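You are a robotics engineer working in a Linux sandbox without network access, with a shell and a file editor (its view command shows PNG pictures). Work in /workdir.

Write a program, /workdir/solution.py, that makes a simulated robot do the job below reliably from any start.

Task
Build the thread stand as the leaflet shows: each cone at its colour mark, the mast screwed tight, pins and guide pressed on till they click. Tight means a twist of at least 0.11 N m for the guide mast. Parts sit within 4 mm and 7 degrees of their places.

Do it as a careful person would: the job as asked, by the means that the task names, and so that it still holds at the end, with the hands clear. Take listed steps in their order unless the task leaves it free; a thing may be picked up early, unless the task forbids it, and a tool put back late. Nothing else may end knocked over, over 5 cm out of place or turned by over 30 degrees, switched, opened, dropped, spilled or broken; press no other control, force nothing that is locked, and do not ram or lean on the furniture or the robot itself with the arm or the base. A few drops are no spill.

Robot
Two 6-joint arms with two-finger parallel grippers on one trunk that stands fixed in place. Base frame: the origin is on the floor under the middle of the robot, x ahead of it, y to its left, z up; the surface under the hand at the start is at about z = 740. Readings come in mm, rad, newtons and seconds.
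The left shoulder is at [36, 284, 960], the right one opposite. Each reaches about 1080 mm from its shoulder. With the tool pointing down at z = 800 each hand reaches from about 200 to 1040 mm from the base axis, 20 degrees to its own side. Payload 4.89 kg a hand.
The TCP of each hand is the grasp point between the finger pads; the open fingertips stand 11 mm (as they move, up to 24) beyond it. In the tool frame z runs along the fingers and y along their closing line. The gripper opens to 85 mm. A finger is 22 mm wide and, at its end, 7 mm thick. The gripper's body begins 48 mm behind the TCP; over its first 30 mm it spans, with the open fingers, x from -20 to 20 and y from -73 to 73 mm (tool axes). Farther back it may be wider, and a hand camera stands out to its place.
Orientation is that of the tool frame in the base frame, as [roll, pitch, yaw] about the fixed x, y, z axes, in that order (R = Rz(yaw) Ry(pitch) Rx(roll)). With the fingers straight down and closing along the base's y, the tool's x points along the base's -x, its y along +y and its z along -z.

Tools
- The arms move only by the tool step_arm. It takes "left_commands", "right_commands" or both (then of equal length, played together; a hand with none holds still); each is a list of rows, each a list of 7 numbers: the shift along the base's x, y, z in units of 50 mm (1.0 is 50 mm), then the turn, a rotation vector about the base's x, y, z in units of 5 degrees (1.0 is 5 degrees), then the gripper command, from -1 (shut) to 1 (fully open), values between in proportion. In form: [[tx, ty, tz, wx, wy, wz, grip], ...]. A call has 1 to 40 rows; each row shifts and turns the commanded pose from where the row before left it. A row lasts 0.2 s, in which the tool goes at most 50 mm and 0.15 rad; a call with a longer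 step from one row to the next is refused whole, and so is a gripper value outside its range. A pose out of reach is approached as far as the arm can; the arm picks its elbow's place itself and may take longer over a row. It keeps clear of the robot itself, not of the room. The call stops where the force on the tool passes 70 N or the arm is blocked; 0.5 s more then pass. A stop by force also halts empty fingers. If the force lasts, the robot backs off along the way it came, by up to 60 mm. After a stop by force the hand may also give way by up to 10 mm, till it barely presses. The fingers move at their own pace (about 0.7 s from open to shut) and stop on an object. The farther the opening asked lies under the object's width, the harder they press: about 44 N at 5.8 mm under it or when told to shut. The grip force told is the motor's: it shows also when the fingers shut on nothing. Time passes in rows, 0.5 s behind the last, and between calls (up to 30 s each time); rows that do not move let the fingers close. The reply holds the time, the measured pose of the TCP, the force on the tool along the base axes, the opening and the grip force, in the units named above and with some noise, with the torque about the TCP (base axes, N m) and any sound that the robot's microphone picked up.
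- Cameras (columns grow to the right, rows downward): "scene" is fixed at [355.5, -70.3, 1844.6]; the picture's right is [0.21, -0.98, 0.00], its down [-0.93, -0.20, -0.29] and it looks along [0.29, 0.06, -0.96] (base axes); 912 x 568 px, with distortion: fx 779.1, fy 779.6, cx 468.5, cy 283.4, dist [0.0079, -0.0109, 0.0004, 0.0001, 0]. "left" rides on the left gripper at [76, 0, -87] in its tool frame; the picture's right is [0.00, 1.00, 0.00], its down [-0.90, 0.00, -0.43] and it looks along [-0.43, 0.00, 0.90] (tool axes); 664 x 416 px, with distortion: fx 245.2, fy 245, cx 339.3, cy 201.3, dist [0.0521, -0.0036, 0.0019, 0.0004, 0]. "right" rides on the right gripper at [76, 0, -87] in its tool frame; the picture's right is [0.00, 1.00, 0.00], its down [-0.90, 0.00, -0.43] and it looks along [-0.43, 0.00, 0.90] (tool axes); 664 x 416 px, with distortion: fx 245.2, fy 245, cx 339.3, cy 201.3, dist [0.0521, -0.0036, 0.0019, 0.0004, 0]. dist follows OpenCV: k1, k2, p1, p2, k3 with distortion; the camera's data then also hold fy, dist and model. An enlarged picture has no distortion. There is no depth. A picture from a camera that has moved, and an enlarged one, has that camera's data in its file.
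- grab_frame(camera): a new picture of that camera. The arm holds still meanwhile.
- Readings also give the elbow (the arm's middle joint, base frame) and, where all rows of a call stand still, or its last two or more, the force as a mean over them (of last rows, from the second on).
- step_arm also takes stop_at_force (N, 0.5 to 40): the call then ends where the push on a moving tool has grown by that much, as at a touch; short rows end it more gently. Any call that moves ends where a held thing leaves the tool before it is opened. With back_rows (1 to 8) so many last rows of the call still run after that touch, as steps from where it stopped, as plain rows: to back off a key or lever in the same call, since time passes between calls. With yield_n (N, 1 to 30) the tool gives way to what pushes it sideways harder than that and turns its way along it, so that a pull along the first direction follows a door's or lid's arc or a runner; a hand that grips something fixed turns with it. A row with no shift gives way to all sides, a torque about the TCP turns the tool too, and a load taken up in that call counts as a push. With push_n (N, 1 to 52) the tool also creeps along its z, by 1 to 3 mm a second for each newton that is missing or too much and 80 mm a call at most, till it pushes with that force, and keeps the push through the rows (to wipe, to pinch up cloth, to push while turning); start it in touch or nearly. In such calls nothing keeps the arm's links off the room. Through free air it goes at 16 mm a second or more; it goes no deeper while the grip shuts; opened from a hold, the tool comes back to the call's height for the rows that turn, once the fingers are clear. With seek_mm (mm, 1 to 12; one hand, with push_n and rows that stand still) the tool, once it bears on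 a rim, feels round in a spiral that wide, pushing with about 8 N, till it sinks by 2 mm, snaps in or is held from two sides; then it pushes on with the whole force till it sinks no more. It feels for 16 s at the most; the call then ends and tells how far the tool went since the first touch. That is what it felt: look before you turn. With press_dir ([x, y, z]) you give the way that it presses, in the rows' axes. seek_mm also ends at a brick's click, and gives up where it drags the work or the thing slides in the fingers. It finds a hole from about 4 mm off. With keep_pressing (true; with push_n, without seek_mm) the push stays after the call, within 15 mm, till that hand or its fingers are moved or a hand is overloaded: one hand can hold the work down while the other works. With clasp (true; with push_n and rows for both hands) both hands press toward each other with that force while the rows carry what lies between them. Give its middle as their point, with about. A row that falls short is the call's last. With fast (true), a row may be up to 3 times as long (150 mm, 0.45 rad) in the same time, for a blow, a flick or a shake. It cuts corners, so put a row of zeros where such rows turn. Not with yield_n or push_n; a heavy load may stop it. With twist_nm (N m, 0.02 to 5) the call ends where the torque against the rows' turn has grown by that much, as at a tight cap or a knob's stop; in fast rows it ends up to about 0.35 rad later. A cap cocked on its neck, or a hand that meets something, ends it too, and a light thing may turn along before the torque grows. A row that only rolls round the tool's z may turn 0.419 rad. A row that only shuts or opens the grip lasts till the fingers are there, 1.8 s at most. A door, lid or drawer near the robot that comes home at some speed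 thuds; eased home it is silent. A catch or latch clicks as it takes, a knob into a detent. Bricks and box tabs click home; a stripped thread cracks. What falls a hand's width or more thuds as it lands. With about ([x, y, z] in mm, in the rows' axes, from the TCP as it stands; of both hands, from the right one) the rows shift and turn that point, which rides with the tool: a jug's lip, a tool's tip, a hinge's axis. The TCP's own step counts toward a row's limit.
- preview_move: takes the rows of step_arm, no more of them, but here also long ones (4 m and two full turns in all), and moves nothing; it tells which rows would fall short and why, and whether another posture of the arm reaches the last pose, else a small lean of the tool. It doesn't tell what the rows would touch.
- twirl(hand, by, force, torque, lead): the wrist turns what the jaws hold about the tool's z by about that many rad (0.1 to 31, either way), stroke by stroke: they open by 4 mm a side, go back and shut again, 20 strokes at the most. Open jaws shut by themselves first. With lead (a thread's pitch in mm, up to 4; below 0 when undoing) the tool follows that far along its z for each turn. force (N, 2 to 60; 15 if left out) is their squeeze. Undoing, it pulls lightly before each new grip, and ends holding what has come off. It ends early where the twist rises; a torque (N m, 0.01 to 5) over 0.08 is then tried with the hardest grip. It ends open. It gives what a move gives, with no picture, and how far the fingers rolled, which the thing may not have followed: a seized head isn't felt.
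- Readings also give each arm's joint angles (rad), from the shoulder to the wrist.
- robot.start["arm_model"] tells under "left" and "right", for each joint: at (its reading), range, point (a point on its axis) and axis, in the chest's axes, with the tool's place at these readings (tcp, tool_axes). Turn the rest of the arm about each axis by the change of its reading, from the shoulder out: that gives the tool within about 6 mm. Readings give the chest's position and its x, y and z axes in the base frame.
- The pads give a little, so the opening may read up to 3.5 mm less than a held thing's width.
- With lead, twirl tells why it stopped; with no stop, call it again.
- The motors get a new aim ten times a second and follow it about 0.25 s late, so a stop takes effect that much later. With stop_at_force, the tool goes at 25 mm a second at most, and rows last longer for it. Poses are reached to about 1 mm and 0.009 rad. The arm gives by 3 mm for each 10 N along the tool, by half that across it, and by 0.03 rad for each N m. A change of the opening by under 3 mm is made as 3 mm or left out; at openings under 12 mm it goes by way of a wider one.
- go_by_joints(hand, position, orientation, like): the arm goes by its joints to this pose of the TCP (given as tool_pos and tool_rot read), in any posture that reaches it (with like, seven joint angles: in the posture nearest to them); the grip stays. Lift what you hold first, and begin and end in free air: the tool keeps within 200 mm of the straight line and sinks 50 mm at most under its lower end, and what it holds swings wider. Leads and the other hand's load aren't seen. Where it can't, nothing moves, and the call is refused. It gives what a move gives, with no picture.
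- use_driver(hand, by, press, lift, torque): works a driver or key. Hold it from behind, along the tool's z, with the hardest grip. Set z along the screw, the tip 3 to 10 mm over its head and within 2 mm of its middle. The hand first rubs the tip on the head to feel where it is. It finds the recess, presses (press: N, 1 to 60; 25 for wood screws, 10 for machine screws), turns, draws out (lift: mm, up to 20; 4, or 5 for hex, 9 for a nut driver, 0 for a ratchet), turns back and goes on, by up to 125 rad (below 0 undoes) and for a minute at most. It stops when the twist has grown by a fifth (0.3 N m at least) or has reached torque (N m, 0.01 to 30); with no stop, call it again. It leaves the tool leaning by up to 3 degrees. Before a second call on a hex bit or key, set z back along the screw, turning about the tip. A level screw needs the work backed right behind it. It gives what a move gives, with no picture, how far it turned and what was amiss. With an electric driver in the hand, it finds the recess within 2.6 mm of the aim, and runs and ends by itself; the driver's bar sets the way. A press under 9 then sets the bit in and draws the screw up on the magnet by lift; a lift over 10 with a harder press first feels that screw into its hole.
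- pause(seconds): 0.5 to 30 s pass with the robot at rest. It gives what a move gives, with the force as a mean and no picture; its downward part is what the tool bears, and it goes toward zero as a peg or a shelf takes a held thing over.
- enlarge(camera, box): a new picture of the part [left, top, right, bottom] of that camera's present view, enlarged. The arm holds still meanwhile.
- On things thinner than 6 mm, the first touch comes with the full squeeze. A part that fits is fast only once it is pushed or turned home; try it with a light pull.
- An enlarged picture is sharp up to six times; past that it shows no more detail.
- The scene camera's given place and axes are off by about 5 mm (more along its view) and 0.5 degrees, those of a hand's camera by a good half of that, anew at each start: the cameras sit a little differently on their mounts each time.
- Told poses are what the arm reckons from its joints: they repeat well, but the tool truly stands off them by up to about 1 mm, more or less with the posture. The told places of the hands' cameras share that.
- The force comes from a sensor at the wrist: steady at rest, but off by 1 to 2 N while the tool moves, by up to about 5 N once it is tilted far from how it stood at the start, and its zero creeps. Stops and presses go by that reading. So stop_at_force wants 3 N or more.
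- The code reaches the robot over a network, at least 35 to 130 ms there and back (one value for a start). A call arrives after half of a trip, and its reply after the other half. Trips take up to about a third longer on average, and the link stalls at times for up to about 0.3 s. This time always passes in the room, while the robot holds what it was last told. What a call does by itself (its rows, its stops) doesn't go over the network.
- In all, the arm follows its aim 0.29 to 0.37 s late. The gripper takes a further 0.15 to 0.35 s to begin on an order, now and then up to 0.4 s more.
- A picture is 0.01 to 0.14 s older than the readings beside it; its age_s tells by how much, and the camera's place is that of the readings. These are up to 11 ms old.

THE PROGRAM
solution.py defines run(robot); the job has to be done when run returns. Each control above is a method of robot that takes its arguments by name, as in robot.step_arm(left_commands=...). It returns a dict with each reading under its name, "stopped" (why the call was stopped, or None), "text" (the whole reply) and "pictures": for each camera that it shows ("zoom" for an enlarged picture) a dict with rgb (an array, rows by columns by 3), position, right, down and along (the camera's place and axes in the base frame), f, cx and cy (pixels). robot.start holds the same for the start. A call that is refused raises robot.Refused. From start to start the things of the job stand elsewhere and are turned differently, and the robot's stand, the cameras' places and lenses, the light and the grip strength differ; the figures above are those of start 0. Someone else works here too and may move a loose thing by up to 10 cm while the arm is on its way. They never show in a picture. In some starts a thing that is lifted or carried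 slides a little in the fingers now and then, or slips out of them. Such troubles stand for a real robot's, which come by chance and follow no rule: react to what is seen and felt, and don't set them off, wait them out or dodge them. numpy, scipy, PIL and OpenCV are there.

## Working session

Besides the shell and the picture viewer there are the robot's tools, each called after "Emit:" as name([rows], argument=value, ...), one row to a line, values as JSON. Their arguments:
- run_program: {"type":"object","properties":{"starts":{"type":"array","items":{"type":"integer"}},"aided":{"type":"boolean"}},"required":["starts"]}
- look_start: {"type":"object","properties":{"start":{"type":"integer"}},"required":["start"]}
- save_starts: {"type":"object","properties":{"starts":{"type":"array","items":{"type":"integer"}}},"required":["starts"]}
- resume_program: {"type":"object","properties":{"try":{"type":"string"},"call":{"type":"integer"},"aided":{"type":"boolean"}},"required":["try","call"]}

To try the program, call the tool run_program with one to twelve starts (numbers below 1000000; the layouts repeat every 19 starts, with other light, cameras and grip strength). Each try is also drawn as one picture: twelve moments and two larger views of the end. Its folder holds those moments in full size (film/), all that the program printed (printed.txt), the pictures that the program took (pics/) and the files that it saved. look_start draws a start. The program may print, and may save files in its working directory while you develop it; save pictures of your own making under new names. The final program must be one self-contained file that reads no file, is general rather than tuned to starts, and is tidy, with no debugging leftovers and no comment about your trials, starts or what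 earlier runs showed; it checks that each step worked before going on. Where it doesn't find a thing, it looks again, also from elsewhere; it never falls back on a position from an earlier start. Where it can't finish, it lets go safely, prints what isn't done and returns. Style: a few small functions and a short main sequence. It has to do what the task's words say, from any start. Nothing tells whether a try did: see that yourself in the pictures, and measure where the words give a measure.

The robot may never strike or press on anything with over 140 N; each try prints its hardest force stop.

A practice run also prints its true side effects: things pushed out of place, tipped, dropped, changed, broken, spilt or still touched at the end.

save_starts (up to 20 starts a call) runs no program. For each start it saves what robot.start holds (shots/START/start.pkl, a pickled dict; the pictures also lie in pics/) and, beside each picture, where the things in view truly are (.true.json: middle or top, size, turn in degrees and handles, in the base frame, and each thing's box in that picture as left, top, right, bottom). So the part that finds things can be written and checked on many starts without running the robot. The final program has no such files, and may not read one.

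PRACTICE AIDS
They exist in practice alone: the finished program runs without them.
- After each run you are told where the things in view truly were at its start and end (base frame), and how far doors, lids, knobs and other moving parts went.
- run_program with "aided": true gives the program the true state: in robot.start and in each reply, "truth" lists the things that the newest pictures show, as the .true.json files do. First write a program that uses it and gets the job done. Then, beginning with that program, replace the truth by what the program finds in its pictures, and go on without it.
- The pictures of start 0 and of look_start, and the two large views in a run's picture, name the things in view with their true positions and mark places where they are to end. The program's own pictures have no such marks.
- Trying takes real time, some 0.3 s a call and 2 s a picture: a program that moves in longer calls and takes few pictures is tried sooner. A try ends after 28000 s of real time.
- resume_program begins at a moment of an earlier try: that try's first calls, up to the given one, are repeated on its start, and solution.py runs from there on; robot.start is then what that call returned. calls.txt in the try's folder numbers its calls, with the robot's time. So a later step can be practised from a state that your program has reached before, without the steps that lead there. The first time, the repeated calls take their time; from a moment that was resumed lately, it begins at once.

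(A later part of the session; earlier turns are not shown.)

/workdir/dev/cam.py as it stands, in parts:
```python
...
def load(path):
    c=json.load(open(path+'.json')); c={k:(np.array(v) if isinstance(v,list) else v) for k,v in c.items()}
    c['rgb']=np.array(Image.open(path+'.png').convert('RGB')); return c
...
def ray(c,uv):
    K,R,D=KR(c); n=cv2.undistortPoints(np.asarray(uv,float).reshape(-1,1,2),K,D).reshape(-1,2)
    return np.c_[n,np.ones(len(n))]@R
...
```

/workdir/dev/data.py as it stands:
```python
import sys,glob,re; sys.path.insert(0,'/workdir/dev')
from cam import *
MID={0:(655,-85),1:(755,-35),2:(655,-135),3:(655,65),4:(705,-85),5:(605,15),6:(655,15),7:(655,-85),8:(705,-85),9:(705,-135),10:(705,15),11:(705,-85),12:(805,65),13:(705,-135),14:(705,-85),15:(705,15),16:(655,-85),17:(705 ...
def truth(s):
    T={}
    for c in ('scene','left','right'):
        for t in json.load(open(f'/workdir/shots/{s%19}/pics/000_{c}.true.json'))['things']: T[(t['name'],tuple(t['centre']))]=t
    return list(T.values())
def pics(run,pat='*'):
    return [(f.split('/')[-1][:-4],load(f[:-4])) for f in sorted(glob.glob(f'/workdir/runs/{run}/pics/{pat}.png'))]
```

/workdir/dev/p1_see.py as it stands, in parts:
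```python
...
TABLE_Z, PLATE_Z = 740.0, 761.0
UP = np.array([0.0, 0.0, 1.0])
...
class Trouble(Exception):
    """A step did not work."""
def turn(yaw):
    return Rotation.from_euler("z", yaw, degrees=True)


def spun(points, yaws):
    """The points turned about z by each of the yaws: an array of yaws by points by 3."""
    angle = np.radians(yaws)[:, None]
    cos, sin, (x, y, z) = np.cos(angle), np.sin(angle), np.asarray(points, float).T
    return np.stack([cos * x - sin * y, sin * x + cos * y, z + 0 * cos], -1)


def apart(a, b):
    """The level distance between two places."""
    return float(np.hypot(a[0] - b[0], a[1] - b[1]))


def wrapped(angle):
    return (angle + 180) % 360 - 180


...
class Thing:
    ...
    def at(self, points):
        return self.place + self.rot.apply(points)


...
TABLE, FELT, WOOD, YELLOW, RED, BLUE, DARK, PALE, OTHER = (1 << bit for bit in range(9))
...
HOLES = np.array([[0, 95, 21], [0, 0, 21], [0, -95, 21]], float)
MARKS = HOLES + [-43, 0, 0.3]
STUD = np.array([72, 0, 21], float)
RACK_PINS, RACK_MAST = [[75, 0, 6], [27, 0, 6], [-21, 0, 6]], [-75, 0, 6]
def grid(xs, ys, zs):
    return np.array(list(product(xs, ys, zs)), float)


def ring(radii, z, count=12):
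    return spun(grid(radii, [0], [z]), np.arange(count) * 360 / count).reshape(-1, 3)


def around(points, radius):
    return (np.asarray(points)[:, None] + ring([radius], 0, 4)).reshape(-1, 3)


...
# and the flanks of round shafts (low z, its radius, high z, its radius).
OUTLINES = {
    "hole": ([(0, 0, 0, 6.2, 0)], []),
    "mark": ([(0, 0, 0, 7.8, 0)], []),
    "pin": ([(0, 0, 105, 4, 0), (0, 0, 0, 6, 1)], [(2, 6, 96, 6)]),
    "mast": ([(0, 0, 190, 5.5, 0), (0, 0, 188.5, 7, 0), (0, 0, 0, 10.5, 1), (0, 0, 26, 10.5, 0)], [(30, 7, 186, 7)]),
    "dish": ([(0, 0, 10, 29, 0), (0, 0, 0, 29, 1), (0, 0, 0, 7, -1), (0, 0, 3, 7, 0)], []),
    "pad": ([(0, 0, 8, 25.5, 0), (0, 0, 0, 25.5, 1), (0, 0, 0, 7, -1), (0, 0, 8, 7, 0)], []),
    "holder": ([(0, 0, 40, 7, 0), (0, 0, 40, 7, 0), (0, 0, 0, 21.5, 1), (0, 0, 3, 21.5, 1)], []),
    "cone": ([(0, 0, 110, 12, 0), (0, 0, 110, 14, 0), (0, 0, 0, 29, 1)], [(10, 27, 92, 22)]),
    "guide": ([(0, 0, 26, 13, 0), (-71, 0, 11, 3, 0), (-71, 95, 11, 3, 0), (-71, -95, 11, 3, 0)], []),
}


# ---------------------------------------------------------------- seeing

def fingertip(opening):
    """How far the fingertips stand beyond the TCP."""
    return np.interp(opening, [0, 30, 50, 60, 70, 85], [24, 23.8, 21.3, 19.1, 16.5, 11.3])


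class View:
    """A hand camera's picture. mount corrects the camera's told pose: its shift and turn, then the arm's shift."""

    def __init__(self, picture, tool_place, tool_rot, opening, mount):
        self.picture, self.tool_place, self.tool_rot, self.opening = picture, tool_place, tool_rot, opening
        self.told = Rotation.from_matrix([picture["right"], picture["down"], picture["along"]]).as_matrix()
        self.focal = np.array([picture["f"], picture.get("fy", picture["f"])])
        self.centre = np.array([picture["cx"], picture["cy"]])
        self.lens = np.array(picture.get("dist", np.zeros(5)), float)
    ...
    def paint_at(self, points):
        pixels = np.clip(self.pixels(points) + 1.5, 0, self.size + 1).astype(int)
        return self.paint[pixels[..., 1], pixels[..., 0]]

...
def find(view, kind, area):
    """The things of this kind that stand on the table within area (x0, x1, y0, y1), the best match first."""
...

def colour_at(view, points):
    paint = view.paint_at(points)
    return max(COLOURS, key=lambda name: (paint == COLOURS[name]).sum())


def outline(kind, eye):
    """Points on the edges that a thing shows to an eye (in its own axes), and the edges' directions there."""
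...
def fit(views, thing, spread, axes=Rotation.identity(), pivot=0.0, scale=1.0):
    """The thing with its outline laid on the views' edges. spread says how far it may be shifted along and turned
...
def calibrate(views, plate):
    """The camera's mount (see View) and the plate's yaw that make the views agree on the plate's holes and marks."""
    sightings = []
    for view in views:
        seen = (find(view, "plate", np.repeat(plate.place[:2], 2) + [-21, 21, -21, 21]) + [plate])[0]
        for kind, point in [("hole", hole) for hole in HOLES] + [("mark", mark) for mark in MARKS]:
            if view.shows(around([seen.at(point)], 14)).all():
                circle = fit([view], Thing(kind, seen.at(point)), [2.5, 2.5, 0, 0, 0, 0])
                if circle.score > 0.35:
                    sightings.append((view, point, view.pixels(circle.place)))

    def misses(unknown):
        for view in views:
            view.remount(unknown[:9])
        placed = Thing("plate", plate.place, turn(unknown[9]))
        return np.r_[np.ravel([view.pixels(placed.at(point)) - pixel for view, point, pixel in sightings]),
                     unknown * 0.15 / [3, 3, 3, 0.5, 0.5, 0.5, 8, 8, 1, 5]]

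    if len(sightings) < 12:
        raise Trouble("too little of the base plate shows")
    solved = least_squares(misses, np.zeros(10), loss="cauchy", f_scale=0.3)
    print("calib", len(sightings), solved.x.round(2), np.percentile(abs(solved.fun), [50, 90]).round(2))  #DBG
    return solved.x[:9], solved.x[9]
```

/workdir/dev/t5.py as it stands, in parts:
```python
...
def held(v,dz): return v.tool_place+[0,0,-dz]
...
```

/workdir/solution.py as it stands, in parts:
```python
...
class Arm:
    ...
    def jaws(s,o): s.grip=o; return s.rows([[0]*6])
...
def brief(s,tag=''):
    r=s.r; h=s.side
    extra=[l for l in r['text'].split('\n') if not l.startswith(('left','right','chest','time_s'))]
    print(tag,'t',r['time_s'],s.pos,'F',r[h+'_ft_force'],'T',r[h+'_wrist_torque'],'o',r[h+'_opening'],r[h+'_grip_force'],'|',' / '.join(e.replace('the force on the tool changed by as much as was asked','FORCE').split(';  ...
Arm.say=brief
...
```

View /workdir/view/m.png

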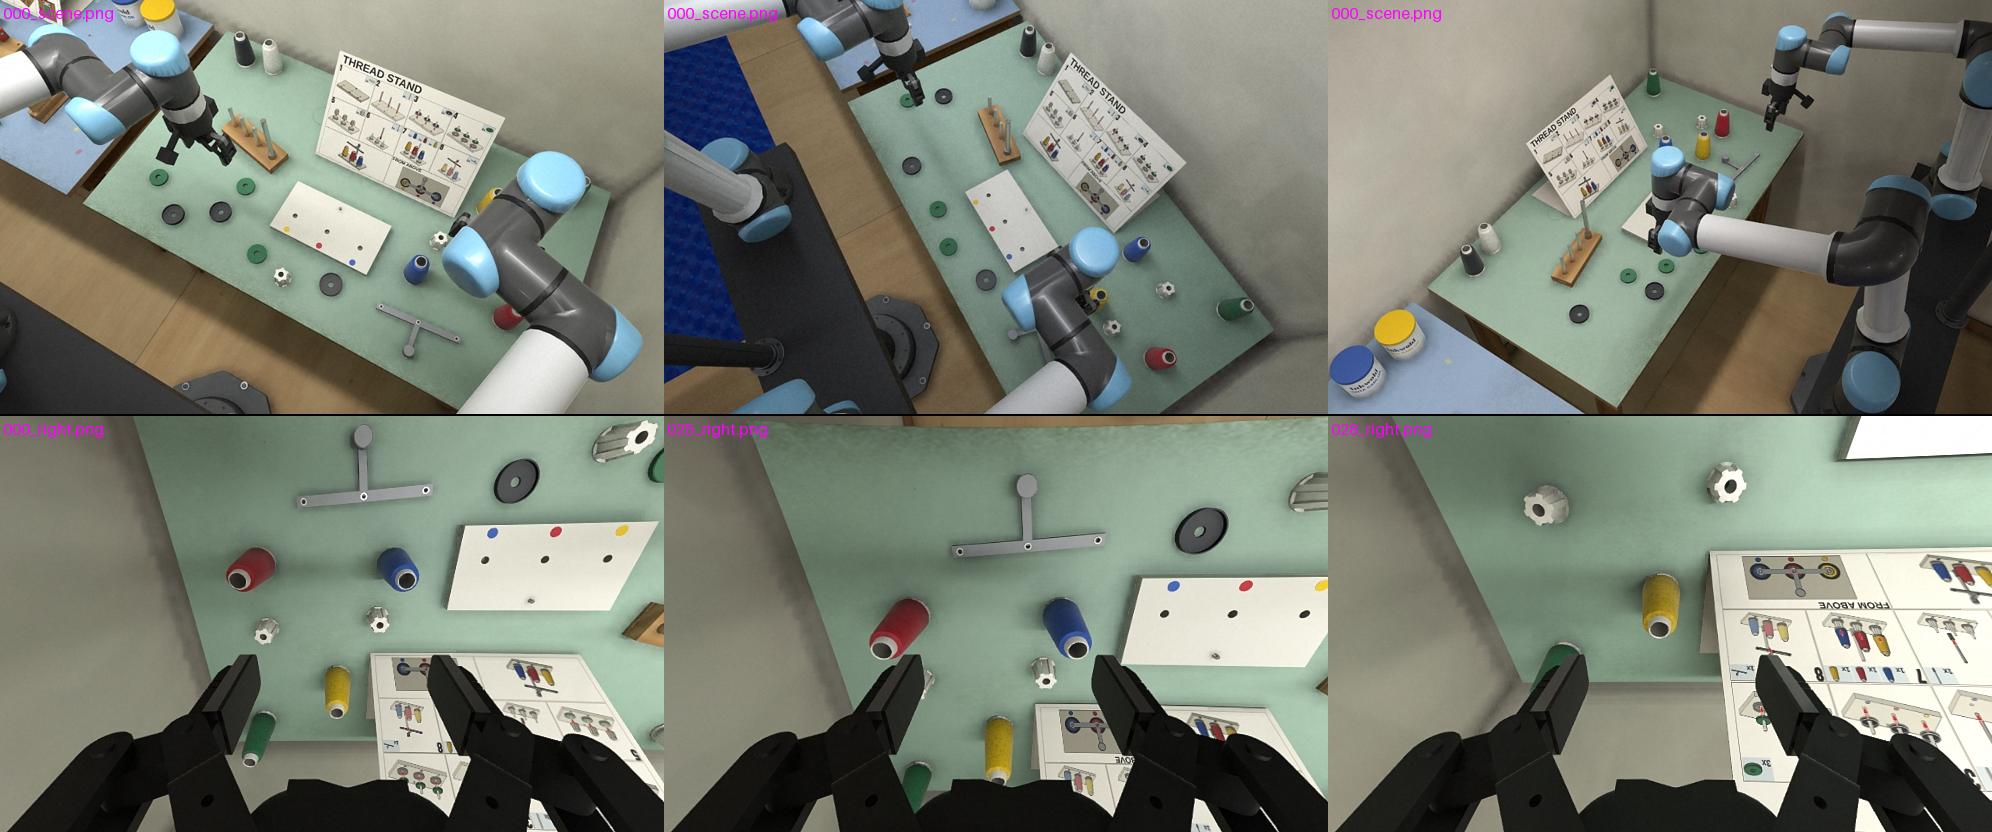

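```bash
cd /workdir/dev && python3 - <<'EOF'
from data import *
k=912/664
def R(s,u,v,ox=0): c=load(f'/workdir/shots/{s}/pics/000_scene'); return c['position']-[*MID[s],0],ray(c,[(u-ox)*k,v*k])[0],c
a,da,_=R(12,1652,30,1328); b,db,_=R(5,1305,328,664)
t=np.linalg.solve(np.c_[da[:2],-db[:2]],(b-a)[:2]); print('corner',a+da*t[0])
for s,foot,yaw,pts,ox in((2,(195,-68),1.3,[(340,51,210),(505,119,-210),(316,153,210),(457,216,-210)],0),(5,(228,16),8,[(1072,53,210),(1186,162,-210)],664),(12,(241,-33),-1,[(1526,143,210),(1610,75,-210)],1328)):
    for u,v,y in pts:
        p,d,_=R(s,u,v,ox); Z=Rot.from_euler('z',-yaw,degrees=True); p=Z.apply(p-[*foot,0]); d=Z.apply(d); print(s,p+d*(y-p[1])/d[1])
for s,ox,pts in ((2,0,[(244,58),(272,66)]),(5,664,[(1028,50),(1046,68),(1227,309)]),(12,1328,[(1472,269),(1490,246),(1653,92)])):
    for u,v in pts: p,d,_=R(s,u,v,ox); print('spare',s,p+d*(740-p[2])/d[2])
for s in range(19):
    print(s,[(t['name'][:8],int(t['centre'][0]-MID[s][0]),int(t['centre'][1]-MID[s][1])) for t in truth(s) if t['centre'][0]-MID[s][0]>235 or abs(t['centre'][1]-MID[s][1])>470],end='; ')
EOF
```

```text
corner [ 452.36 -622.44  962.33]
2 [ 140.93  210.   1027.76]
2 [ 275.08 -210.    856.04]
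2 [ -4.47 210.   780.31]
2 [  88.78 -210.    596.84]
5 [ 139.11  210.   1013.17]
5 [  53.15 -210.   1126.69]
12 [ 154.44  210.   1015.85]
12 [ 145.81 -210.   1010.42]
spare 2 [401.53 528.45 740.  ]
spare 2 [416.01 433.54 740.  ]
spare 5 [382.79 511.79 740.  ]
spare 5 [394.83 415.19 740.  ]
spare 5 [ 380.44 -509.68  740.  ]
spare 12 [405.35 499.87 740.  ]
spare 12 [419.66 404.45 740.  ]
spare 12 [ 397.2  -534.26  740.  ]
0 []; 1 [('red thre', 238, -451), ('spool di', -2, 477)]; 2 [('felt pad', -71, 489), ('yellow t', 258, -343), ('cone hol', 139, -482), ('red thre', 8, -480)]; 3 [('cone hol', -3, -499), ('spool di', 94, 478)]; 4 [('felt pad', -98, 494), ('cone hol', 242, -434)]; 5 [('red thre', 145, -516), ('spool di', 53, 483), ('felt pad', -56, 528), ('cone hol', 277, -390), ('blue thr', 266, -261)]; 6 [('yellow t', 285, -317), ('spool di', -129, 494), ('felt pad', 143, 487)]; 7 [('red thre', 248, -377)]; 8 [('felt pad', -68, 504), ('spool di', 149, 482)]; 9 [('red thre', 236, -384), ('felt pad', -63, 500)]; 10 [('cone hol', -119, -497)]; 11 []; 12 [('cone hol', 240, -319)]; 13 []; 14 [('felt pad', 74, 522), ('cone hol', 125, -514)]; 15 []; 16 [('felt pad', -77, 479), ('spool di', 132, 482), ('red thre', 91, -506)]; 17 [('cone hol', 299, -406), ('spool di', -67, 479)]; 18 [('felt pad', 64, 487), ('cone hol', 252, -440)]; 
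```

```bash
cd /workdir/dev && python3 - <<'EOF'
s=open('p1_see.py').read()
a=s.index('OUTLINES = {'); b=s.index('# ---------------------------------------------------------------- seeing')
s=s[:a]+'''OUTLINES = {
    "hole": ([(0, 0, 0, 6.2, 0)], []),
    "mark": ([(0, 0, 0, 7.8, 0)], []),
    "stud": ([(0, 0, 8, 3.2, 0), (0, 0, 0, 4, 1)], []),
    "pin": ([(0, 0, 105, 4, 0), (0, 0, 0, 6, 1)], [(2, 6, 98, 6)]),
    "mast": ([(0, 0, 190, 5.4, 0), (0, 0, 188, 7, 0), (0, 0, 0, 10.8, 1), (0, 0, 34, 10.8, 1)], [(50, 7, 186, 7)]),
    "dish": ([(0, 0, 9.6, 29, 0), (0, 0, 9.6, 27, 0), (0, 0, 0.4, 29, 1), (0, 0, 0.4, 6.9, -1), (0, 0, 3.3, 6.9, 1)], []),
    "pad": ([(0, 0, 8, 25.5, 0), (0, 0, 0, 25.5, 1), (0, 0, 0, 7, -1), (0, 0, 8, 7, 0)], []),
    "holder": ([(0, 0, 40, 6.75, 0), (0, 0, 40, 14.1, 0), (0, 0, 0, 21.7, 1), (0, 0, 3, 21.7, 1)], []),
    "cone": ([(0, 0, 110, 11, 0), (0, 0, 110, 13, -1), (0, 0, 100, 14.2, 1), (0, 0, 99.5, 19.8, 0)], [(15, 28, 92, 22)]),
    "guide": ([(0, 0, 25.8, 13, 0), (0, 0, 2, 13, 1), (-71, 0, 11, 3, 0), (-71, 95, 11, 3, 0), (-71, -95, 11, 3, 0)], []),
}

# The room that a thing takes: boxes with rounded corners (x, y, half length, half width, corner radius, height).
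BULK = {
    "pin": [(0, 0, 0, 0, 6, 105)], "mast": [(0, 0, 0, 0, 7, 190), (0, 0, 0, 0, 11, 34)],
    "dish": [(0, 0, 0, 0, 29, 10)], "pad": [(0, 0, 0, 0, 26, 8)], "holder": [(0, 0, 0, 0, 22, 40)],
    "cone": [(0, 0, 0, 0, 29, 60), (0, 0, 0, 0, 24, 110)],
    "guide": [(0, 0, 0, 0, 13, 26), (-35, 0, 35, 7, 0, 12), (-71, 0, 9, 105, 0, 12)],
    "rack": [(0, 0, 93, 23, 12, 26)],
    "leaflet": [(120 + z / 2, 0, 120, 212, 0, z + 28) for z in range(0, 280, 28)],
    # The plate is fixed to the table, so it also tells where the walls are and the strip of stores along the back one.
    "plate": [(18.5, 0, 73.5, 140, 0, 21), (665, 0, 300, 900, 0, 110), (760, 0, 300, 900, 0, 2000),
              (0, -925, 1500, 300, 0, 2000)],
}


'''+s[b:]
open('p1_see.py','w').write(s)
EOF
cat > p2_move.py <<'EOF'


# ---------------------------------------------------------------- moving

DOWN = Rotation.from_euler("y", 180, degrees=True)
HAND_CAMERA = np.array([76, 0, -87])


def rotation(poses):
    return Rotation.from_euler("ZYX", np.asarray(poses)[..., 3:] * [1, -1, 1], degrees=True) * DOWN


def raised(poses, height):
    return np.asarray(poses, float) + [0, 0, height, 0, 0, 0]


def waypoints(start, corners, step, swing):
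    """The poses along straight legs, at most step mm and swing degrees apart; each corner comes twice."""
    poses = [start]
    for corner in corners:
        change = corner - poses[-1]
        if abs(change).max() > 1e-6:
            count = int(np.ceil(max(np.linalg.norm(change[:3]) / step, abs(change[3:]).sum() / swing)))
            poses += list(np.linspace(poses[-1], corner, count + 1)[len(poses) == 1:])
    return np.array(poses)


def hand_balls(opening):
    """Balls (x, y, z, radius) that fill the hand, in the tool's axes."""
    tip, half = fingertip(opening), opening / 2
    groups = [(grid([-6, 6], [-half - 4, half + 4], [tip - 6, tip - 18, tip - 30]), 6.5),
              (grid([0], [-half - 16, half + 16], [tip - 50]), 16), (grid([0], [-half - 10, -20, 20, half + 10], [-68]), 21),
              (grid([0], [-22, 22], [-92]), 23), (grid([0], [0], [-132, -180]), 41), (grid([81], [0], [-99]), 22),
              (grid([48], [0], [-115]), 17), (grid([-42], [-12, 12], [-95, -112]), 16)]
    return np.array([[*point, radius] for points, radius in groups for point in points])


def blocks_of(things):
    """The things' boxes as rows (x, y, yaw, half length, half width, corner radius, top)."""
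    return np.array([[*thing.at([x, y, 0])[:2], np.radians(thing.yaw), length, width, radius, thing.place[2] + height]
                     for thing in things for x, y, length, width, radius, height in BULK[thing.kind]]).reshape(-1, 7)


def clearance(centres, radii, blocks):
    """For each row of balls, the least gap to the blocks and (fingers aside) to the table."""
    x, y, yaw, length, width, radius, top = np.float32(blocks.T)
    dx, dy, above = (np.float32(centres[..., i, None]) - middle for i, middle in enumerate((x, y, top)))
    beside = np.hypot(np.maximum(abs(dx * np.cos(yaw) + dy * np.sin(yaw)) - length, 0),
                      np.maximum(abs(dy * np.cos(yaw) - dx * np.sin(yaw)) - width, 0)) - radius
    gaps = np.where((beside > 0) & (above > 0), np.hypot(beside, above), np.maximum(beside, above)).min(-1)
    return (np.where(radii > 10, np.minimum(gaps, centres[..., 2] - TABLE_Z), gaps) - radii).min(-1)


class Arm:
    """One arm with its hand and camera. held is the thing in its jaws, in the tool's axes."""

    def __init__(self, robot, side):
        self.robot, self.side, self.sign = robot, side, 1 if side == "left" else -1
        self.reply, self.mount, self.held = robot.start, np.zeros(9), None
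        self.base = np.add(robot.start["chest position"], robot.start["arm_model"][side]["point"][0])
        self.jaws = 85.0

    def reading(self, name):
        return np.array(self.reply[f"{self.side}_{name}"])

    @property
    def rot(self):
        return Rotation.from_euler("xyz", self.reading("tool_rot"))

    @property
    def place(self):
        return self.reading("tool_pos") + self.mount[6:]

    @property
    def pose(self):
        yaw, pitch, roll = (self.rot * DOWN).as_euler("ZYX", degrees=True)
        joints = np.degrees(self.reading("joint angles"))
        wound = self.sign * (joints[6] - joints[0])
        return np.r_[self.place, wound + wrapped(yaw - wound), -pitch, roll]

    @property
    def load(self):
        """The held thing in the base frame."""
        return Thing(self.held.kind, self.place + self.rot.apply(self.held.place), self.rot * self.held.rot,
                     self.held.score, self.held.colour)

    @load.setter
    def load(self, thing):
        self.held = Thing(thing.kind, self.rot.inv().apply(thing.place - self.place), self.rot.inv() * thing.rot,
                          thing.score, thing.colour)

    def links(self, poses):
        """Points along the wrist and the forearm at these poses, and whether each pose is within reach."""
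        along = rotation(poses).apply(UP)
        wrist = poses[:, :3] - 242 * along
        away = (wrist - self.base)[:, :2] @ [1, 1j]
        pan = np.angle(away) + self.sign * np.arcsin(134 / np.maximum(abs(away), 134))
        out = np.c_[np.cos(pan), np.sin(pan), 0 * pan]
        across = np.cross(UP, out)
        onward = np.cross(along, across)
        knee = wrist - 100 * onward / np.linalg.norm(onward, axis=1, keepdims=True)
        forearm = knee + self.sign * 134 * across
        stretch = ((forearm - self.base) * out).sum(1) + 1j * (forearm - self.base)[:, 2]
        rise = np.angle(stretch) + np.arccos(np.clip((425 ** 2 + abs(stretch) ** 2 - 392 ** 2) / (850 * abs(stretch)), -1, 1))
        elbow = self.base + 425 * (np.cos(rise)[:, None] * out + np.sin(rise)[:, None] * UP)
        reached = (abs(stretch) < 809) & (abs(stretch) > 230) & (abs(poses[:, 3] - np.degrees(pan)) < 167)
        points = [wrist, knee, (knee + forearm) / 2, *np.linspace(forearm, elbow, 5)]
        return np.stack(points, 1), reached

    def room(self, poses, blocks, opening=None, loaded=False):
        """The least gap between the arm (with its load, if loaded) and the blocks at each pose; -100 out of reach."""
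        poses = np.atleast_2d(poses)
        balls = hand_balls(self.jaws if opening is None else opening)
        if loaded and self.held:
            skin = [[x + dx * (length + radius), y + dy * (width + radius), z]
                    for x, y, length, width, radius, height in BULK[self.held.kind]
                    for dx, dy in ((1, 0), (-1, 0), (0, 1), (0, -1), (0, 0.5), (0, -0.5)) for z in (0, height / 2)]
            balls = np.r_[balls, np.c_[self.held.at(skin), np.full(len(skin), 2)]]
        links, reached = self.links(poses)
        hand = poses[:, None, :3] + balls[:, :3] @ rotation(poses).as_matrix().transpose(0, 2, 1)
        gaps = np.full(len(poses), -100.0)
        gaps[reached] = clearance(np.hstack([hand, links])[reached], np.r_[balls[:, 3], [54] * links.shape[1]], blocks)
        return gaps

    def play(self, steps, **options):
        """Runs steps (shift in mm, turn in degrees) and returns how many were left when the call stopped, and why."""
        rows = [[*(step[:3] / 50), *(step[3:] / 5), self.jaws / 42.5 - 1] for step in np.array(steps, float)]
        self.reply = self.robot.step_arm(**{self.side + "_commands": np.array(rows).tolist()}, **options)
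        log_reply(self, steps, options)  #DBG
        return self.reply["stopped"]

    def follow(self, corners, step=45, **options):
        """Goes through these poses; returns why it stopped short, if it did."""
        poses = waypoints(self.pose, corners, step, 8)
        turns = rotation(poses)
        steps = np.c_[np.diff(poses[:, :3], axis=0), (turns[1:] * turns[:-1].inv()).as_rotvec(degrees=True)] \
            if len(poses) > 1 else []
        for first in range(0, len(steps), 40):
            if self.play(steps[first:first + 40], **options):
                return self.reply["stopped"]

    def shift(self, by, step=45, **options):
        count = max(1, int(np.ceil(np.linalg.norm(by) / step)))
        return self.play([[*(np.array(by) / count), 0, 0, 0]] * count, **options)

    def grip(self, opening):
        self.jaws = opening
        self.play(np.zeros((1, 6)))

    def view(self, picture):
        return View(picture, self.place, self.rot, float(self.reading("opening")), self.mount)

    def look(self):
        self.last_view = self.view(self.robot.grab_frame(camera=self.side)["pictures"][self.side])
        return self.last_view

    def zoom(self, thing, margin=8):
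        """An enlarged view of the thing's outline and a margin (mm) round it."""
        start = self.robot.start
        then = Rotation.from_euler("xyz", start[self.side + "_tool_rot"])
        lens = View(start["pictures"][self.side], None, None, None, self.mount * ([1] * 6 + [0] * 3))
        points = around(thing.at(outline(thing.kind, thing.rot.inv().apply(self.place - thing.place))[0]), margin)
        pixels = lens.pixels(start[self.side + "_tool_pos"] + (then * self.rot.inv()).apply(points - self.place))
        low, high = np.clip([pixels.min(0), pixels.max(0)], 0, lens.size)
        size = lens.size * np.clip(((high - low) / lens.size).max(), 1 / 6, 1)
        corner = np.clip((low + high - size) / 2, 0, lens.size - size)
        reply = self.robot.enlarge(camera=self.side, box=np.int32(np.r_[corner, corner + size]).tolist())
        log_truth(reply, thing)  #DBG
        return self.view(reply["pictures"]["zoom"])
EOF
```

```text
(no output)
```

```bash
cd /workdir/dev && cat > p3_job.py <<'EOF'


# ---------------------------------------------------------------- the bench

COUNTS = {"dish": 3, "pad": 3, "holder": 3, "cone": 3, "guide": 1, "rack": 1, "leaflet": 1}
SURVEY = [(-90, 350), (40, 350), (190, 350), (190, 0), (-50, 0), (-90, -350), (40, -350), (190, -350)]


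def viewpoints(spot, distances, yaws, tilts):
    """Poses from which the hand's camera has the spot in the clear upper part of its picture."""
    poses = np.array([[0, 0, distance, yaw, tilt, 0] for distance in distances for yaw in yaws for tilt in tilts], float)
    poses[:, :3] = spot - rotation(poses).apply(HAND_CAMERA + poses[:, 2:3] * [-0.17, 0, 0.985])
    return poses


class Bench:
    """What is known to stand on the table, and the arms' ways among it."""

    def __init__(self, robot):
        self.arms = Arm(robot, "left"), Arm(robot, "right")
        self.plate, self.things, self.fitted, self.marks = None, [], [], []
        self.racked = [Thing("pin", np.array(place, float)) for place in RACK_PINS] + [Thing("mast", np.array(RACK_MAST, float))]
        self.mapped = False

    def loose(self, kind=None, colour=""):
        racked = [Thing(part.kind, rack.at(part.place), rack.rot, rack.score)
                  for rack in self.things if rack.kind == "rack" for part in self.racked]
        return [thing for thing in self.things + racked if kind in (None, thing.kind) and colour in ("", thing.colour)]

    def forget(self, thing):
        racks = [rack for rack in self.things if rack.kind == "rack"]
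        self.racked = [part for part in self.racked if not racks or apart(racks[0].at(part.place), thing.place) > 20]
        self.things = [other for other in self.things if other.kind != thing.kind or apart(other.place, thing.place) > 25]

    def rest(self, arm):
        return np.array([400, arm.sign * max(350, 420 + arm.sign * self.plate.place[1] if self.plate else 0), 1100, 0, 0, 0])

    def blocks(self, arm, but=None):
        """All that this arm has to keep off while the other one rests, but for the things on the axis of but."""
        things = [thing for thing in self.loose() + self.fitted
                  if but is None or thing.kind == "rack" or apart(thing.place, but.place) > 20]
        other = self.arms[arm.side == "left"]
        extra = [[*self.rest(other)[:2], 0, 0, 0, 110, 2000]] + [[0, 0, 0, 2000, 2000, 0, 950]] * (not self.mapped)
        return np.r_[blocks_of(things + [self.plate] * bool(self.plate)), extra]

    def park(self, arm):
        if abs(arm.pose - self.rest(arm)).max() > 10:
            self.travel(arm, self.rest(arm), alone=True)

    def travel(self, arm, goal, alone=False):
        """Takes the hand and its load to the goal by the best of some ways over and round what stands there."""
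        if not alone:
            self.park(self.arms[arm.side == "left"])
        blocks = self.blocks(arm)
        for _ in range(6):
            start, ways = arm.pose, []
            for height, back in [(0, 0), *product(range(880, 1121, 40), (0, 70, 140))]:
                ends = np.array([start, goal], float)
                inward = arm.base[:2] - ends[:, :2]
                ends[:, :2] += back * inward / np.linalg.norm(inward, axis=1, keepdims=True)
                ends[:, 2] = np.maximum(ends[:, 2], height)
                if height and height < min(start[2], goal[2]):
                    continue
                poses = waypoints(start, [*ends, goal], 25, 12)
                gaps = arm.room(poses, blocks, loaded=True)
                risk = (np.maximum(30 - gaps, 0) ** 2).sum() / 2
                ways.append((risk + np.linalg.norm(np.diff(poses[:, :3], axis=0), axis=1).sum(), gaps[1:].min(initial=30), ends))
                if risk < 50:
                    break
            _, gap, ends = min(ways, key=lambda way: way[0])
            log("way", ends[0] - start, goal, round(gap)) if gap < 12 else None  #DBG
            if gap < min(0, arm.room(start, blocks, loaded=True)[0] - 1):
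                raise Trouble("no clear way")
            stopped = arm.follow([*ends, goal])
            if not stopped:
                return
            if "left the tool" not in stopped:
                raise Trouble(stopped)
            check_hold(arm)
        raise Trouble("the arm keeps stopping")

    def look_at(self, arm, spot, distances, yaws, tilts):
        """A view of the spot from the first of the viewpoints that is clear and within reach, if there is one."""
        poses = viewpoints(spot, distances, yaws, tilts)
        poses = poses[arm.room(poses, self.blocks(arm)) > 25]
        if len(poses):
            self.travel(arm, poses[0])
            return arm.look()

    def notice(self, view):
        """Brings the list of loose things up to date with a view."""
        x, y = self.plate.place[:2]
        for thing in [thing for thing in self.things if thing.kind != "leaflet"]:
            _, _, _, width, radius, height = BULK[thing.kind][-1 if thing.kind == "cone" else 0]
            if np.mean(view.paint_at(thing.at(ring([0.6 * (width + radius)], height))) == TABLE) > 0.75:
                log("gone", thing.kind, thing.place)  #DBG
                self.things.remove(thing)
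        for kind, count in COUNTS.items():
            if sum(thing.kind == kind for thing in self.fitted) == count or kind == "leaflet" and self.loose(kind):
                continue
            for thing in find(view, kind, (x + (150 if kind == "leaflet" else -230), x + 360, y - 610, y + 610)):
                if kind == "cone":
                    thing.colour = colour_at(view, thing.at(ring([17], 60)))
                on_plate = (abs(self.plate.rot.inv().apply(thing.place - self.plate.at([18, 0, 0]))[:2]) < [80, 150]).all()
                done = thing.colour and thing.colour in [other.colour for other in self.fitted]
                if thing.score > (0.78 if kind in ("rack", "leaflet") else 0.62) and not on_plate and not done:
                    single = count == 1 or kind == "cone"
                    same = [other for other in self.things if (other.kind, other.colour) == (kind, thing.colour)
                            and (single or apart(other.place, thing.place) < 30)]
                    log("new", kind, thing.colour, thing.place, round(thing.score, 2)) if self.mapped and not any(apart(o.place, thing.place) < 20 for o in same) else None  #DBG
                    self.things = [other for other in self.things if other not in same] + [thing]
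                    if count == 1:
                        break

    def missing(self):
        return [kind for kind, count in COUNTS.items() if sum(t.kind == kind for t in self.things + self.fitted) < count]

    def survey(self, yaw=0):
        """Looks over the whole table from above."""
        for dx, dy in SURVEY:
            view = self.look_at(self.arms[dy < 0], self.plate.at([dx, dy, 0]), (365, 400), [yaw], (0, 8, 16, 24))
            if view:
                self.notice(view)
        log("survey", self.missing(), [(t.kind[0] + t.colour[:1], *np.int32(t.place[:2]).tolist()) for t in self.things])  #DBG

    def find_plate(self):
        for arm, spot in product(self.arms, ((700, 0), (580, 0), (820, 0), (700, 200), (700, -200))):
            view = self.look_at(arm, np.r_[spot, TABLE_Z], (400, 440), [0], (0, 10, 20))
            plates = find(view, "plate", (300, 1100, -500, 500)) if view else []
            if plates and plates[0].score > 0.7:
                self.plate = plates[0]
                return
        raise Trouble("the base plate is not to be seen")

    def calibrate(self, arm):
        """Finds from views of the plate how the hand's camera sits, and reads the colour marks."""
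        views = [self.look_at(arm, self.plate.at([-20, 0, 21]), (235, 275, 315), [yaw], range(tilt, 33, 8))
                 for yaw, tilt in ((70, 0), (0, 24), (0, -16), (-70, 0))]
        views = [view for view in views if view]
        arm.mount, yaw = calibrate(views, self.plate)
        self.plate.rot = turn(yaw)
        self.marks = [colour_at(views, self.plate.at(mark + ring([2, 4], 0))) for mark in MARKS]
        for view in views:
            self.notice(view)


# ---------------------------------------------------------------- taking and fitting a part

@dataclass
class Part:
    heights: tuple  # where above its underside the jaws may take it, the best first
    depth: float  # how far beyond the TCP that point lies
    wide: float  # the opening that goes round it
    shut: float  # the opening asked for to hold it
    width: float  # the opening read while it is held
    socket: str  # what it goes into or onto
    seat: float  # how high above the plate its underside ends


PARTS = {
    "pin": Part((70, 81, 92), 5, 36, 0, 12, "hole", -14.5),
    "dish": Part((5,), 17, 78, 0, 58, "pin", 0),
    "pad": Part((4.5,), 19, 72, 42, 42, "pin", 3.5),
    "holder": Part((25,), 15, 66, 0, 39, "pin", 11.5),
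    "mast": Part((150, 165), 5, 40, 0, 14, "stud", 0),
    "cone": Part((86,), 12, 72, 0, 45, "pin", 12),
    "guide": Part((16,), 12, 50, 0, 26, "mast", 172),
}
SOCKET_TOPS = {"hole": 0, "stud": 8, "pin": 105, "mast": 190}
YAWS = np.arange(-195, 196, 15.0)
TILTS = (0, 8, 16, 24, 32)
PECKS = [(0, 0), (1, 0), (-1, 0), (0, 1), (0, -1), (1, 1), (-1, -1), (1, -1), (-1, 1), (2, 0), (-2, 0)]


@dataclass
class Site:
    """Where a part goes: the socket as last seen, and the part as it is to end."""
    socket: Thing
    home: Thing

    @property
    def entry(self):
        return self.socket.at(UP * SOCKET_TOPS[self.socket.kind])

    @property
    def release(self):
        """How low the part's underside is taken; flat rings slide the rest, as the palm would meet the pin."""
        return max(self.home.place[2], self.entry[2] - (58 if self.home.kind in ("dish", "pad") else 99))


def site_of(bench, kind, station):
    part = PARTS[kind]
    foot = bench.plate.at(STUD if kind in ("mast", "guide") else HOLES[station])
    sockets = [thing for thing in bench.fitted if thing.kind == part.socket and apart(thing.place, foot) < 20]
    return Site((sockets + [Thing(part.socket, foot)])[0],
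                Thing(kind, foot + UP * part.seat, bench.plate.rot, colour=bench.marks[station] if kind == "cone" else ""))


def grasps(thing, height, tilt, yaws):
    """The poses that have the thing between the jaws, with the fingertips just off the table."""
    part = PARTS[thing.kind]
    poses = np.array([[0, 0, 0, yaw, tilt, 0] for yaw in yaws], float)
    poses[:, :3] = thing.at(UP * height) - rotation(poses).apply(UP * part.depth)
    corner = fingertip(part.width) * np.cos(np.radians(tilt)) + 11 * np.sin(np.radians(abs(tilt)))
    poses[:, 2] = np.maximum(poses[:, 2], TABLE_Z + 2 + corner)
    return poses


def carrying(held, place, yaws):
    """The poses with these yaws that stand the held thing upright at the place."""
    upright = held.rot.inv()
    yaw, pitch, roll = (upright * DOWN).as_euler("ZYX", degrees=True)
    offsets = spun([-upright.apply(held.place)], np.subtract(yaws, yaw))[:, 0]
    return np.c_[place + offsets, yaws, np.tile([-pitch, roll], (len(yaws), 1))]


def peeking(held, site, yaws):
    """Poses just over the site from which the camera sees the socket past the held thing."""
    poses = carrying(held, site.entry + UP * 22, yaws)
    poses[:, :3] += spun([[BULK[held.kind][0][4] + 4, 24 * (held.kind == "guide"), 0]], yaws)[:, 0]
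    return poses


def best_approach(bench, arm, held, site):
    """The merit of the best yaw for taking the held thing to the site, and that yaw."""
    yaws = YAWS
    if held.kind == "guide":
        yaws = np.array([site.home.yaw + (held.rot.inv() * DOWN).as_euler("ZYX", degrees=True)[0]])
    room = arm.room(carrying(held, np.r_[site.entry[:2], site.release], yaws), bench.blocks(arm, site.socket), PARTS[held.kind].wide)
    merits = np.where(arm.links(raised(peeking(held, site, yaws), 8))[1] & (room > 2), np.minimum(room, 20), -100) - 0.03 * abs(yaws)
    return merits.max(), yaws[merits.argmax()]


def best_grasp(bench, thing, site, arms):
    """The arm and the pose that take the thing with the most room, both here and at its site."""
    part, options = PARTS[thing.kind], []
    for arm, height, tilt in product(arms, part.heights, TILTS):
        yaws = YAWS
        if thing.kind == "guide":
            yaws = thing.yaw + np.add.outer([-360, 0, 360], [-20, -10, 0, 10, 20]).ravel()
        cost = 0.25 * tilt + 0.3 * (height - part.heights[0]) + 3 * (abs(arm.pose - bench.rest(arm)).max() < 10)
        if options and 40 - cost < max(option[0] for option in options):
            continue
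        poses = grasps(thing, height, tilt, yaws)
        room = arm.room(poses, bench.blocks(arm, thing), part.wide)
        merits = np.where(arm.links(raised(poses, 60))[1] & (room > 2), np.minimum(room, 20), -100)
        merits -= 0.015 * abs(yaws) + 0.015 * abs(yaws - arm.pose[3]) + 0.2 * abs(wrapped(yaws - thing.yaw)) * (thing.kind == "guide")
        for best in np.argsort(-merits)[:5 if thing.kind == "guide" else 1]:
            to_tool = rotation(poses[best]).inv()
            held = Thing(thing.kind, to_tool.apply(thing.place - poses[best, :3]), to_tool * thing.rot)
            options.append((merits[best] + best_approach(bench, arm, held, site)[0] - cost, arm, poses[best]))
    merit, arm, pose = max(options, key=lambda option: option[0])
    log("grasp", thing.kind, arm.side, pose, round(merit))  #DBG
    if merit < -50:
        raise Trouble(f"no arm can take the {thing.kind} to its place")
    return arm, pose


def check_hold(arm):
    if abs(arm.reading("opening") - PARTS[arm.held.kind].width) > 5 or arm.reading("grip_force") < 1:
        kind, arm.held = arm.held.kind, None
        raise Trouble(f"the {kind} is not in the jaws")


def come_over(bench, site):
    """Brings a hand over a part for the site, going after it if it has been moved; returns arm, grasp and part."""
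    kind, colour = site.home.kind, site.home.colour
    near, arms = bench.plate.place if kind != "pin" else None, bench.arms
    for yaw in (0, 0, 0, 35, 35, -35, -35):
        if not bench.loose(kind, colour):
            bench.survey(yaw)
            continue
        thing = min(bench.loose(kind, colour), key=lambda thing: 0 if near is None else apart(thing.place, near) - 300 * thing.score)
        arm, pose = best_grasp(bench, thing, site, arms)
        arm.jaws = PARTS[kind].wide
        top = thing.place[2] + BULK[kind][-1 if kind == "cone" else 0][5]
        bench.travel(arm, raised(pose, max(60, top + 38 - pose[2])))
        bench.notice(arm.look())
        near = thing.place
        again = [other for other in bench.loose(kind, colour) if apart(other.place, near) < 15]
        if again:
            seen = fit([arm.zoom(again[0], 14)], again[0], [3, 3, 0, 0.4 * (kind in ("pin", "mast")), 0.4 * (kind in ("pin", "mast")), 2.5 * (kind == "guide")])
            log("seen", seen.place, seen.place - near, round(seen.score, 2))  #DBG
            height = pose[2] + rotation(pose).apply(UP * PARTS[kind].depth)[2] - thing.place[2]
            pose = grasps(seen, height, pose[4], [pose[3] + wrapped(seen.yaw - thing.yaw) * (kind == "guide")])[0]
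            if seen.score < 0.3:
                bench.forget(seen) if kind not in ("pin", "mast") else bench.survey(yaw)
            elif arm.room(pose, bench.blocks(arm, seen))[0] > 1:
                return arm, pose, seen
    raise Trouble(f"no {colour} {kind} is to be found")


def pick(bench, site):
    """Takes a part for the site and lifts it; returns the arm that holds it."""
    arm, pose, thing = come_over(bench, site)
    part = PARTS[thing.kind]
    top = thing.place[2] + BULK[thing.kind][-1 if thing.kind == "cone" else 0][5]
    arm.follow([raised(pose, max(0, top + 30 - pose[2]))])
    arm.follow([pose], step=8, stop_at_force=8)
    seen = fit([arm.zoom(thing)], thing, [1.5, 1.5, 0, 0, 0, 0])
    log("low", arm.pose - pose, seen.place - thing.place, round(seen.score, 2))  #DBG
    if abs(arm.place - pose[:3]).max() > 3 or seen.score < 0.25:
        raise Trouble(f"the {thing.kind} is not between the jaws")
    arm.grip(part.shut)
    arm.load = seen
    arm.held.place[1] -= arm.held.at(UP * (part.heights[0]))[1]
    bench.forget(seen)
    arm.origin = seen
    arm.shift(UP * 30, step=10)
    arm.shift(UP * 25)
    check_hold(arm)
    return arm


def measure_load(arm):
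    """Measures where the held thing sits in the jaws."""
    part, load = PARTS[arm.held.kind], arm.load
    scale = np.array([1, 1, 1.0])
    if load.kind == "pad":
        load.rot = load.rot * turn((load.rot.inv() * arm.rot * DOWN).as_euler("ZYX", degrees=True)[0])
        scale = np.array([1, (part.shut + 2) / 51, 1])
    view = arm.zoom(load, 14)
    axes = turn(arm.pose[3])
    fits = [fit([view], load, np.array([1, 0.6, 1, 0.7, 1, 1.0 * (load.kind == "guide")]) * spread, axes, part.heights[0], scale)
            for spread in (1, 4)]
    seen = fits[int(fits[1].score > fits[0].score + 0.05)]
    log("held", [(axes.inv().apply(f.place - load.place), axes.inv().apply((f.rot * load.rot.inv()).as_rotvec(degrees=True)), round(f.score, 2)) for f in fits])  #DBG
    check_hold(arm)
    if seen.score > 0.25:
        arm.load = seen


def aim(arm, place):
    """Brings the held thing's underside to the place, as closely as the arm can be set."""
    for _ in range(4):
        miss = place - arm.load.place
        if abs(miss[:2]).max() < 0.55 and abs(miss[2]) < 1.5:
            return
        arm.shift(miss)


def enter(bench, arm, site):
    """Starts the held part into or onto its socket: it aims by eye, and taps round that aim if the part is stopped."""
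    lead = 1.4 if arm.held.kind == "mast" else 2.8
    for _ in range(3):
        yaws = [best_approach(bench, arm, arm.held, site)[1]]
        bench.travel(arm, peeking(arm.held, site, yaws)[0])
        socket = fit([arm.zoom(site.socket)], site.socket, [0.8, 0.8, 0, 0, 0, 0])
        log("socket", socket.place - site.socket.place, round(socket.score, 2))  #DBG
        if socket.score > 0.35 and socket.kind != "stud":
            site.socket.place = socket.place
        measure_load(arm)
        if arm.held.kind == "guide":
            yaws = [best_approach(bench, arm, arm.held, site)[1]]
        arm.follow([carrying(arm.held, site.entry + UP * height, yaws)[0] for height in (18, 3)])
        for peck in PECKS:
            aim(arm, site.entry + turn(yaws[0]).apply([*peck, 3]))
            arm.shift(UP * (site.entry[2] - 5 - arm.load.place[2]), step=1, stop_at_force=3)
            log("peck", peck, turn(yaws[0]).inv().apply(arm.load.place - site.entry), arm.reading("ft_force"))  #DBG
            check_hold(arm)
            if arm.load.place[2] < site.entry[2] - lead:
                return
            arm.shift(UP * (site.entry[2] + 3 - arm.load.place[2]))
        arm.shift(UP * 15)
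    raise Trouble(f"the {arm.held.kind} does not go on")


def is_fast(arm):
    """Whether the held thing stays where it is under a light pull."""
    arm.play(np.zeros((2, 6)))
    before = arm.reading("ft_force")[2]
    arm.play([[0, 0, 1, 0, 0, 0]] * 3 + [[0] * 6] * 2)
    pull = before - arm.reading("ft_force")[2]
    log("pull", before, arm.reading("ft_force"))  #DBG
    fast = arm.reading("ft_force")[2] < arm.hanging - 3
    arm.shift(UP * -3)
    return fast


def press_home(arm, site):
    for force in (35, 45, 50):
        arm.play(np.zeros((8, 6)), push_n=force, press_dir=[0, 0, -1])
        log("press", arm.load.place - site.home.place, arm.reply.get("heard"), arm.reading("ft_force"))  #DBG
        if is_fast(arm):
            return
    raise Trouble(f"the {site.home.kind} does not click home")


def slide_down(arm, site):
    for _ in range(3):
        stopped = arm.shift(UP * (site.release - 1 - arm.load.place[2]), step=5, stop_at_force=5)
        if not stopped or "left the tool" not in stopped:
            break
    log("slid", arm.load.place[2] - site.release, arm.reading("ft_force"), arm.reading("opening"))  #DBG


def catch_thread(arm):
    for _ in range(4):
        about = (arm.load.place - arm.place).tolist()
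        arm.play([[0, 0, 0, 0, 0, -7.5]] * 8, push_n=6, press_dir=[0, 0, -1], about=about)
        if is_fast(arm):
            return
    raise Trouble("the mast does not catch its thread")


def let_go(arm, top):
    """Opens the jaws and raises the fingers over the height top."""
    arm.grip(PARTS[arm.held.kind].wide)
    arm.held = None
    arm.shift(UP * max(10, top + 42 - arm.place[2]), step=25)


def tighten(bench, mast):
    """Takes the mast from straight above and turns it till it resists with well over the twist asked for."""
    poses = {arm: grasps(mast, 154, 0, [0])[0] for arm in bench.arms}
    arm = min(bench.arms, key=lambda arm: apart(arm.base, mast.place) + 500 * (not arm.links(poses[arm][None])[1][0]) + 100 * (arm.place[0] < 450))
    arm.jaws = 40
    bench.travel(arm, grasps(mast, 154, 16, [0])[0] + [0, 0, 70, 0, 0, 0])
    seen = fit([arm.zoom(mast)], mast, [0.3, 0.3, 1.5, 0.5, 0.5, 0])
    log("mast", arm.side, seen.place - mast.place, seen.rot.as_rotvec(degrees=True), round(seen.score, 2))  #DBG
    arm.follow([grasps(seen, 154, 16, [0])[0], grasps(seen, 154, 0, [0])[0]], step=10)
    tight = 0
    for _ in range(8):
        arm.reply = arm.robot.twirl(hand=arm.side, by=10, force=30, torque=0.2, lead=1.25)
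        log("twirl", arm.pose, arm.reply["stopped"], arm.reply.get("fingers rolled"), arm.reading("wrist_torque"))  #DBG
        tight = tight + 1 if "twist" in (arm.reply["stopped"] or "") else 0
        if tight == 2:
            break
    arm.grip(40)
    arm.follow([grasps(seen, 154, 0, [0])[0], raised(grasps(seen, 154, 16, [0])[0], 70)], step=25)
    if tight < 2:
        raise Trouble("the mast does not come tight")
    return arm


def confirm(bench, arm, site):
    """Checks in a picture that the part sits at its place, and notes it."""
    seen = fit([arm.zoom(site.home, 14)], site.home, [0.8, 0.8, 2, 0.5, 0.5, 2 * (site.home.kind == "guide")])
    log("CONFIRM", site.home.kind, seen.place - site.home.place, (seen.rot * site.home.rot.inv()).as_rotvec(degrees=True), round(seen.score, 2))  #DBG
    bench.fitted.append(site.home)


def install(bench, site):
    kind = site.home.kind
    arm = pick(bench, site)
    arm.hanging = arm.reading("ft_force")[2]
    enter(bench, arm, site)
    if kind in ("pin", "guide"):
        press_home(arm, site)
    elif kind == "mast":
        catch_thread(arm)
    else:
        slide_down(arm, site)
    let_go(arm, max(site.entry[2], site.home.place[2] + BULK[kind][-1 if kind == "cone" else 0][5]))
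    if kind == "mast":
        bench.fitted.append(site.home)
        arm = tighten(bench, Thing("mast", site.home.place + UP * 5))
        bench.fitted.pop()
    confirm(bench, arm, site)


def give_up_load(bench):
    """Puts a part that is still in a hand back where it was taken, and raises the hands."""
    for arm in bench.arms:
        if arm.held:
            arm.shift(UP * 20)
            yaws = [arm.pose[3]]
            bench.travel(arm, carrying(arm.held, arm.origin.place + UP * 50, yaws)[0])
            arm.shift(UP * -51, step=4, stop_at_force=5)
            let_go(arm, arm.origin.place[2] + BULK[arm.held.kind][-1 if arm.held.kind == "cone" else 0][5])
        elif arm.place[2] < 900:
            arm.grip(max(arm.jaws, 50))
            arm.shift(UP * 60)


STEPS = [*product(["pin", "dish", "pad", "holder"], range(3)), ("mast", 1), *product(["cone"], range(3)), ("guide", 1)]


def prepare(bench):
    bench.find_plate()
    for yaw in (0, 35, -35):
        if bench.missing():
            bench.survey(yaw)
    bench.mapped = True
    for arm in bench.arms[::-1]:
        bench.calibrate(arm)
    log("marks", bench.marks, bench.plate.place)  #DBG


def run(robot):
    bench, steps = Bench(robot), list(STEPS)
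    log_start(bench)  #DBG
    try:
        prepare(bench)
        failures = 0
        while steps:
            try:
                log("==", steps[0])  #DBG
                install(bench, site_of(bench, *steps[0]))
                steps, failures = steps[1:], 0
            except Trouble as trouble:
                log("TROUBLE", trouble)  #DBG
                failures += 1
                give_up_load(bench)
                if failures == 3:
                    raise
                bench.survey()
    except (Trouble, robot.Refused) as trouble:
        print(f"Stopped: {trouble}. Not done: " + ", ".join(kind for kind, _ in steps))
    for arm in bench.arms:
        bench.park(arm)
    log_end()  #DBG
EOF
cat > p0_log.py <<'EOF'


# DBG-BEGIN
import time as _time
np.set_printoptions(suppress=True, precision=1, linewidth=200, floatmode="fixed")
_L = {"f": None, "bench": None, "notes": []}
def _fmt(a):
    import re
    return re.sub(r"np\.float\d\d|array|, dtype=\w+", "", " ".join(str(x) for x in a)).replace("  ", " ").replace("[ ", "[")
def log_start(bench):
    _L["f"] = open("log.txt", "w"); _L["bench"] = bench
def log(*a):
    t = max(arm.reply["time_s"] for arm in _L["bench"].arms) if _L["bench"] else 0
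    line = f"{t:6.1f} " + _fmt(a)
    if _L["f"]: _L["f"].write(line + "\n"); _L["f"].flush()
    else: print(line)
    if a[0] == "TROUBLE": _L["notes"].append(line)
def log_reply(arm, steps, options):
    r = arm.reply
    if r.get("heard") or (r["stopped"] and "stop_at_force" not in options):
        log("   reply", arm.side, r.get("heard"), r["stopped"], arm.pose, arm.reading("ft_force"), arm.reading("opening"), arm.reading("grip_force"))
_NAMES = {"pin": "spool pin", "dish": "spool dish", "pad": "felt pad", "holder": "cone holder", "cone": "thread cone", "mast": "guide mast", "guide": "thread guide"}
def log_truth(reply, thing):
    import os
    c = [t for t in reply.get("truth") or [] if _NAMES.get(thing.kind, "?") in t["name"]]
    if c:
        mid = thing.at(UP * BULK[thing.kind][-1 if thing.kind == "cone" else 0][5] / 2)
        t = min(c, key=lambda t: np.linalg.norm(t["centre"] - mid))
        log("   truth", thing.kind, t["centre"] - mid + _L["bench"].arms[0].mount[6:], "tilt", t["tilt"], "yaw", t["yaw"])
def log_end():
    log("END cpu", round(_time.process_time()))
    print("\n".join(_L["notes"][:8]))
# DBG-END
EOF
cat > build.py <<'EOF'
import sys,re
s=''.join(open(f'/workdir/dev/{p}.py').read() for p in ('p1_see','p0_log','p2_move','p3_job'))
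if 'final' in sys.argv:
    s=re.sub(r'\n\n# DBG-BEGIN.*?# DBG-END\n','',s,flags=re.S); s=''.join(l for l in s.splitlines(True) if '#DBG' not in l)
for a in sys.argv[1:]:
    if a.endswith('.py'): s+='\n\n'+open(a).read()
open('/workdir/solution.py','w').write(s)
EOF
python3 - <<'EOF'
s=open('p1_see.py').read()
s=s.replace('''def colour_at(view, points):
    paint = view.paint_at(points)
''','''def colour_at(views, points):
    paint = np.array([view.paint_at(points) for view in views])
''').replace('print("calib"','log("calib"').replace("solved.x.round(2), np.percentile(abs(solved.fun), [50, 90]).round(2)","solved.x, np.percentile(abs(solved.fun), [50, 90]).round(2).tolist()")
open('p1_see.py','w').write(s)
s=open('p3_job.py').read()
s=s.replace("colour_at(view, thing","colour_at([view], thing")
open('p3_job.py','w').write(s)
EOF
python3 build.py && python3 -c "import sys; sys.path.insert(0,'/workdir'); import solution" && wc -l ../solution.py
```

```text
1071 ../solution.py
```

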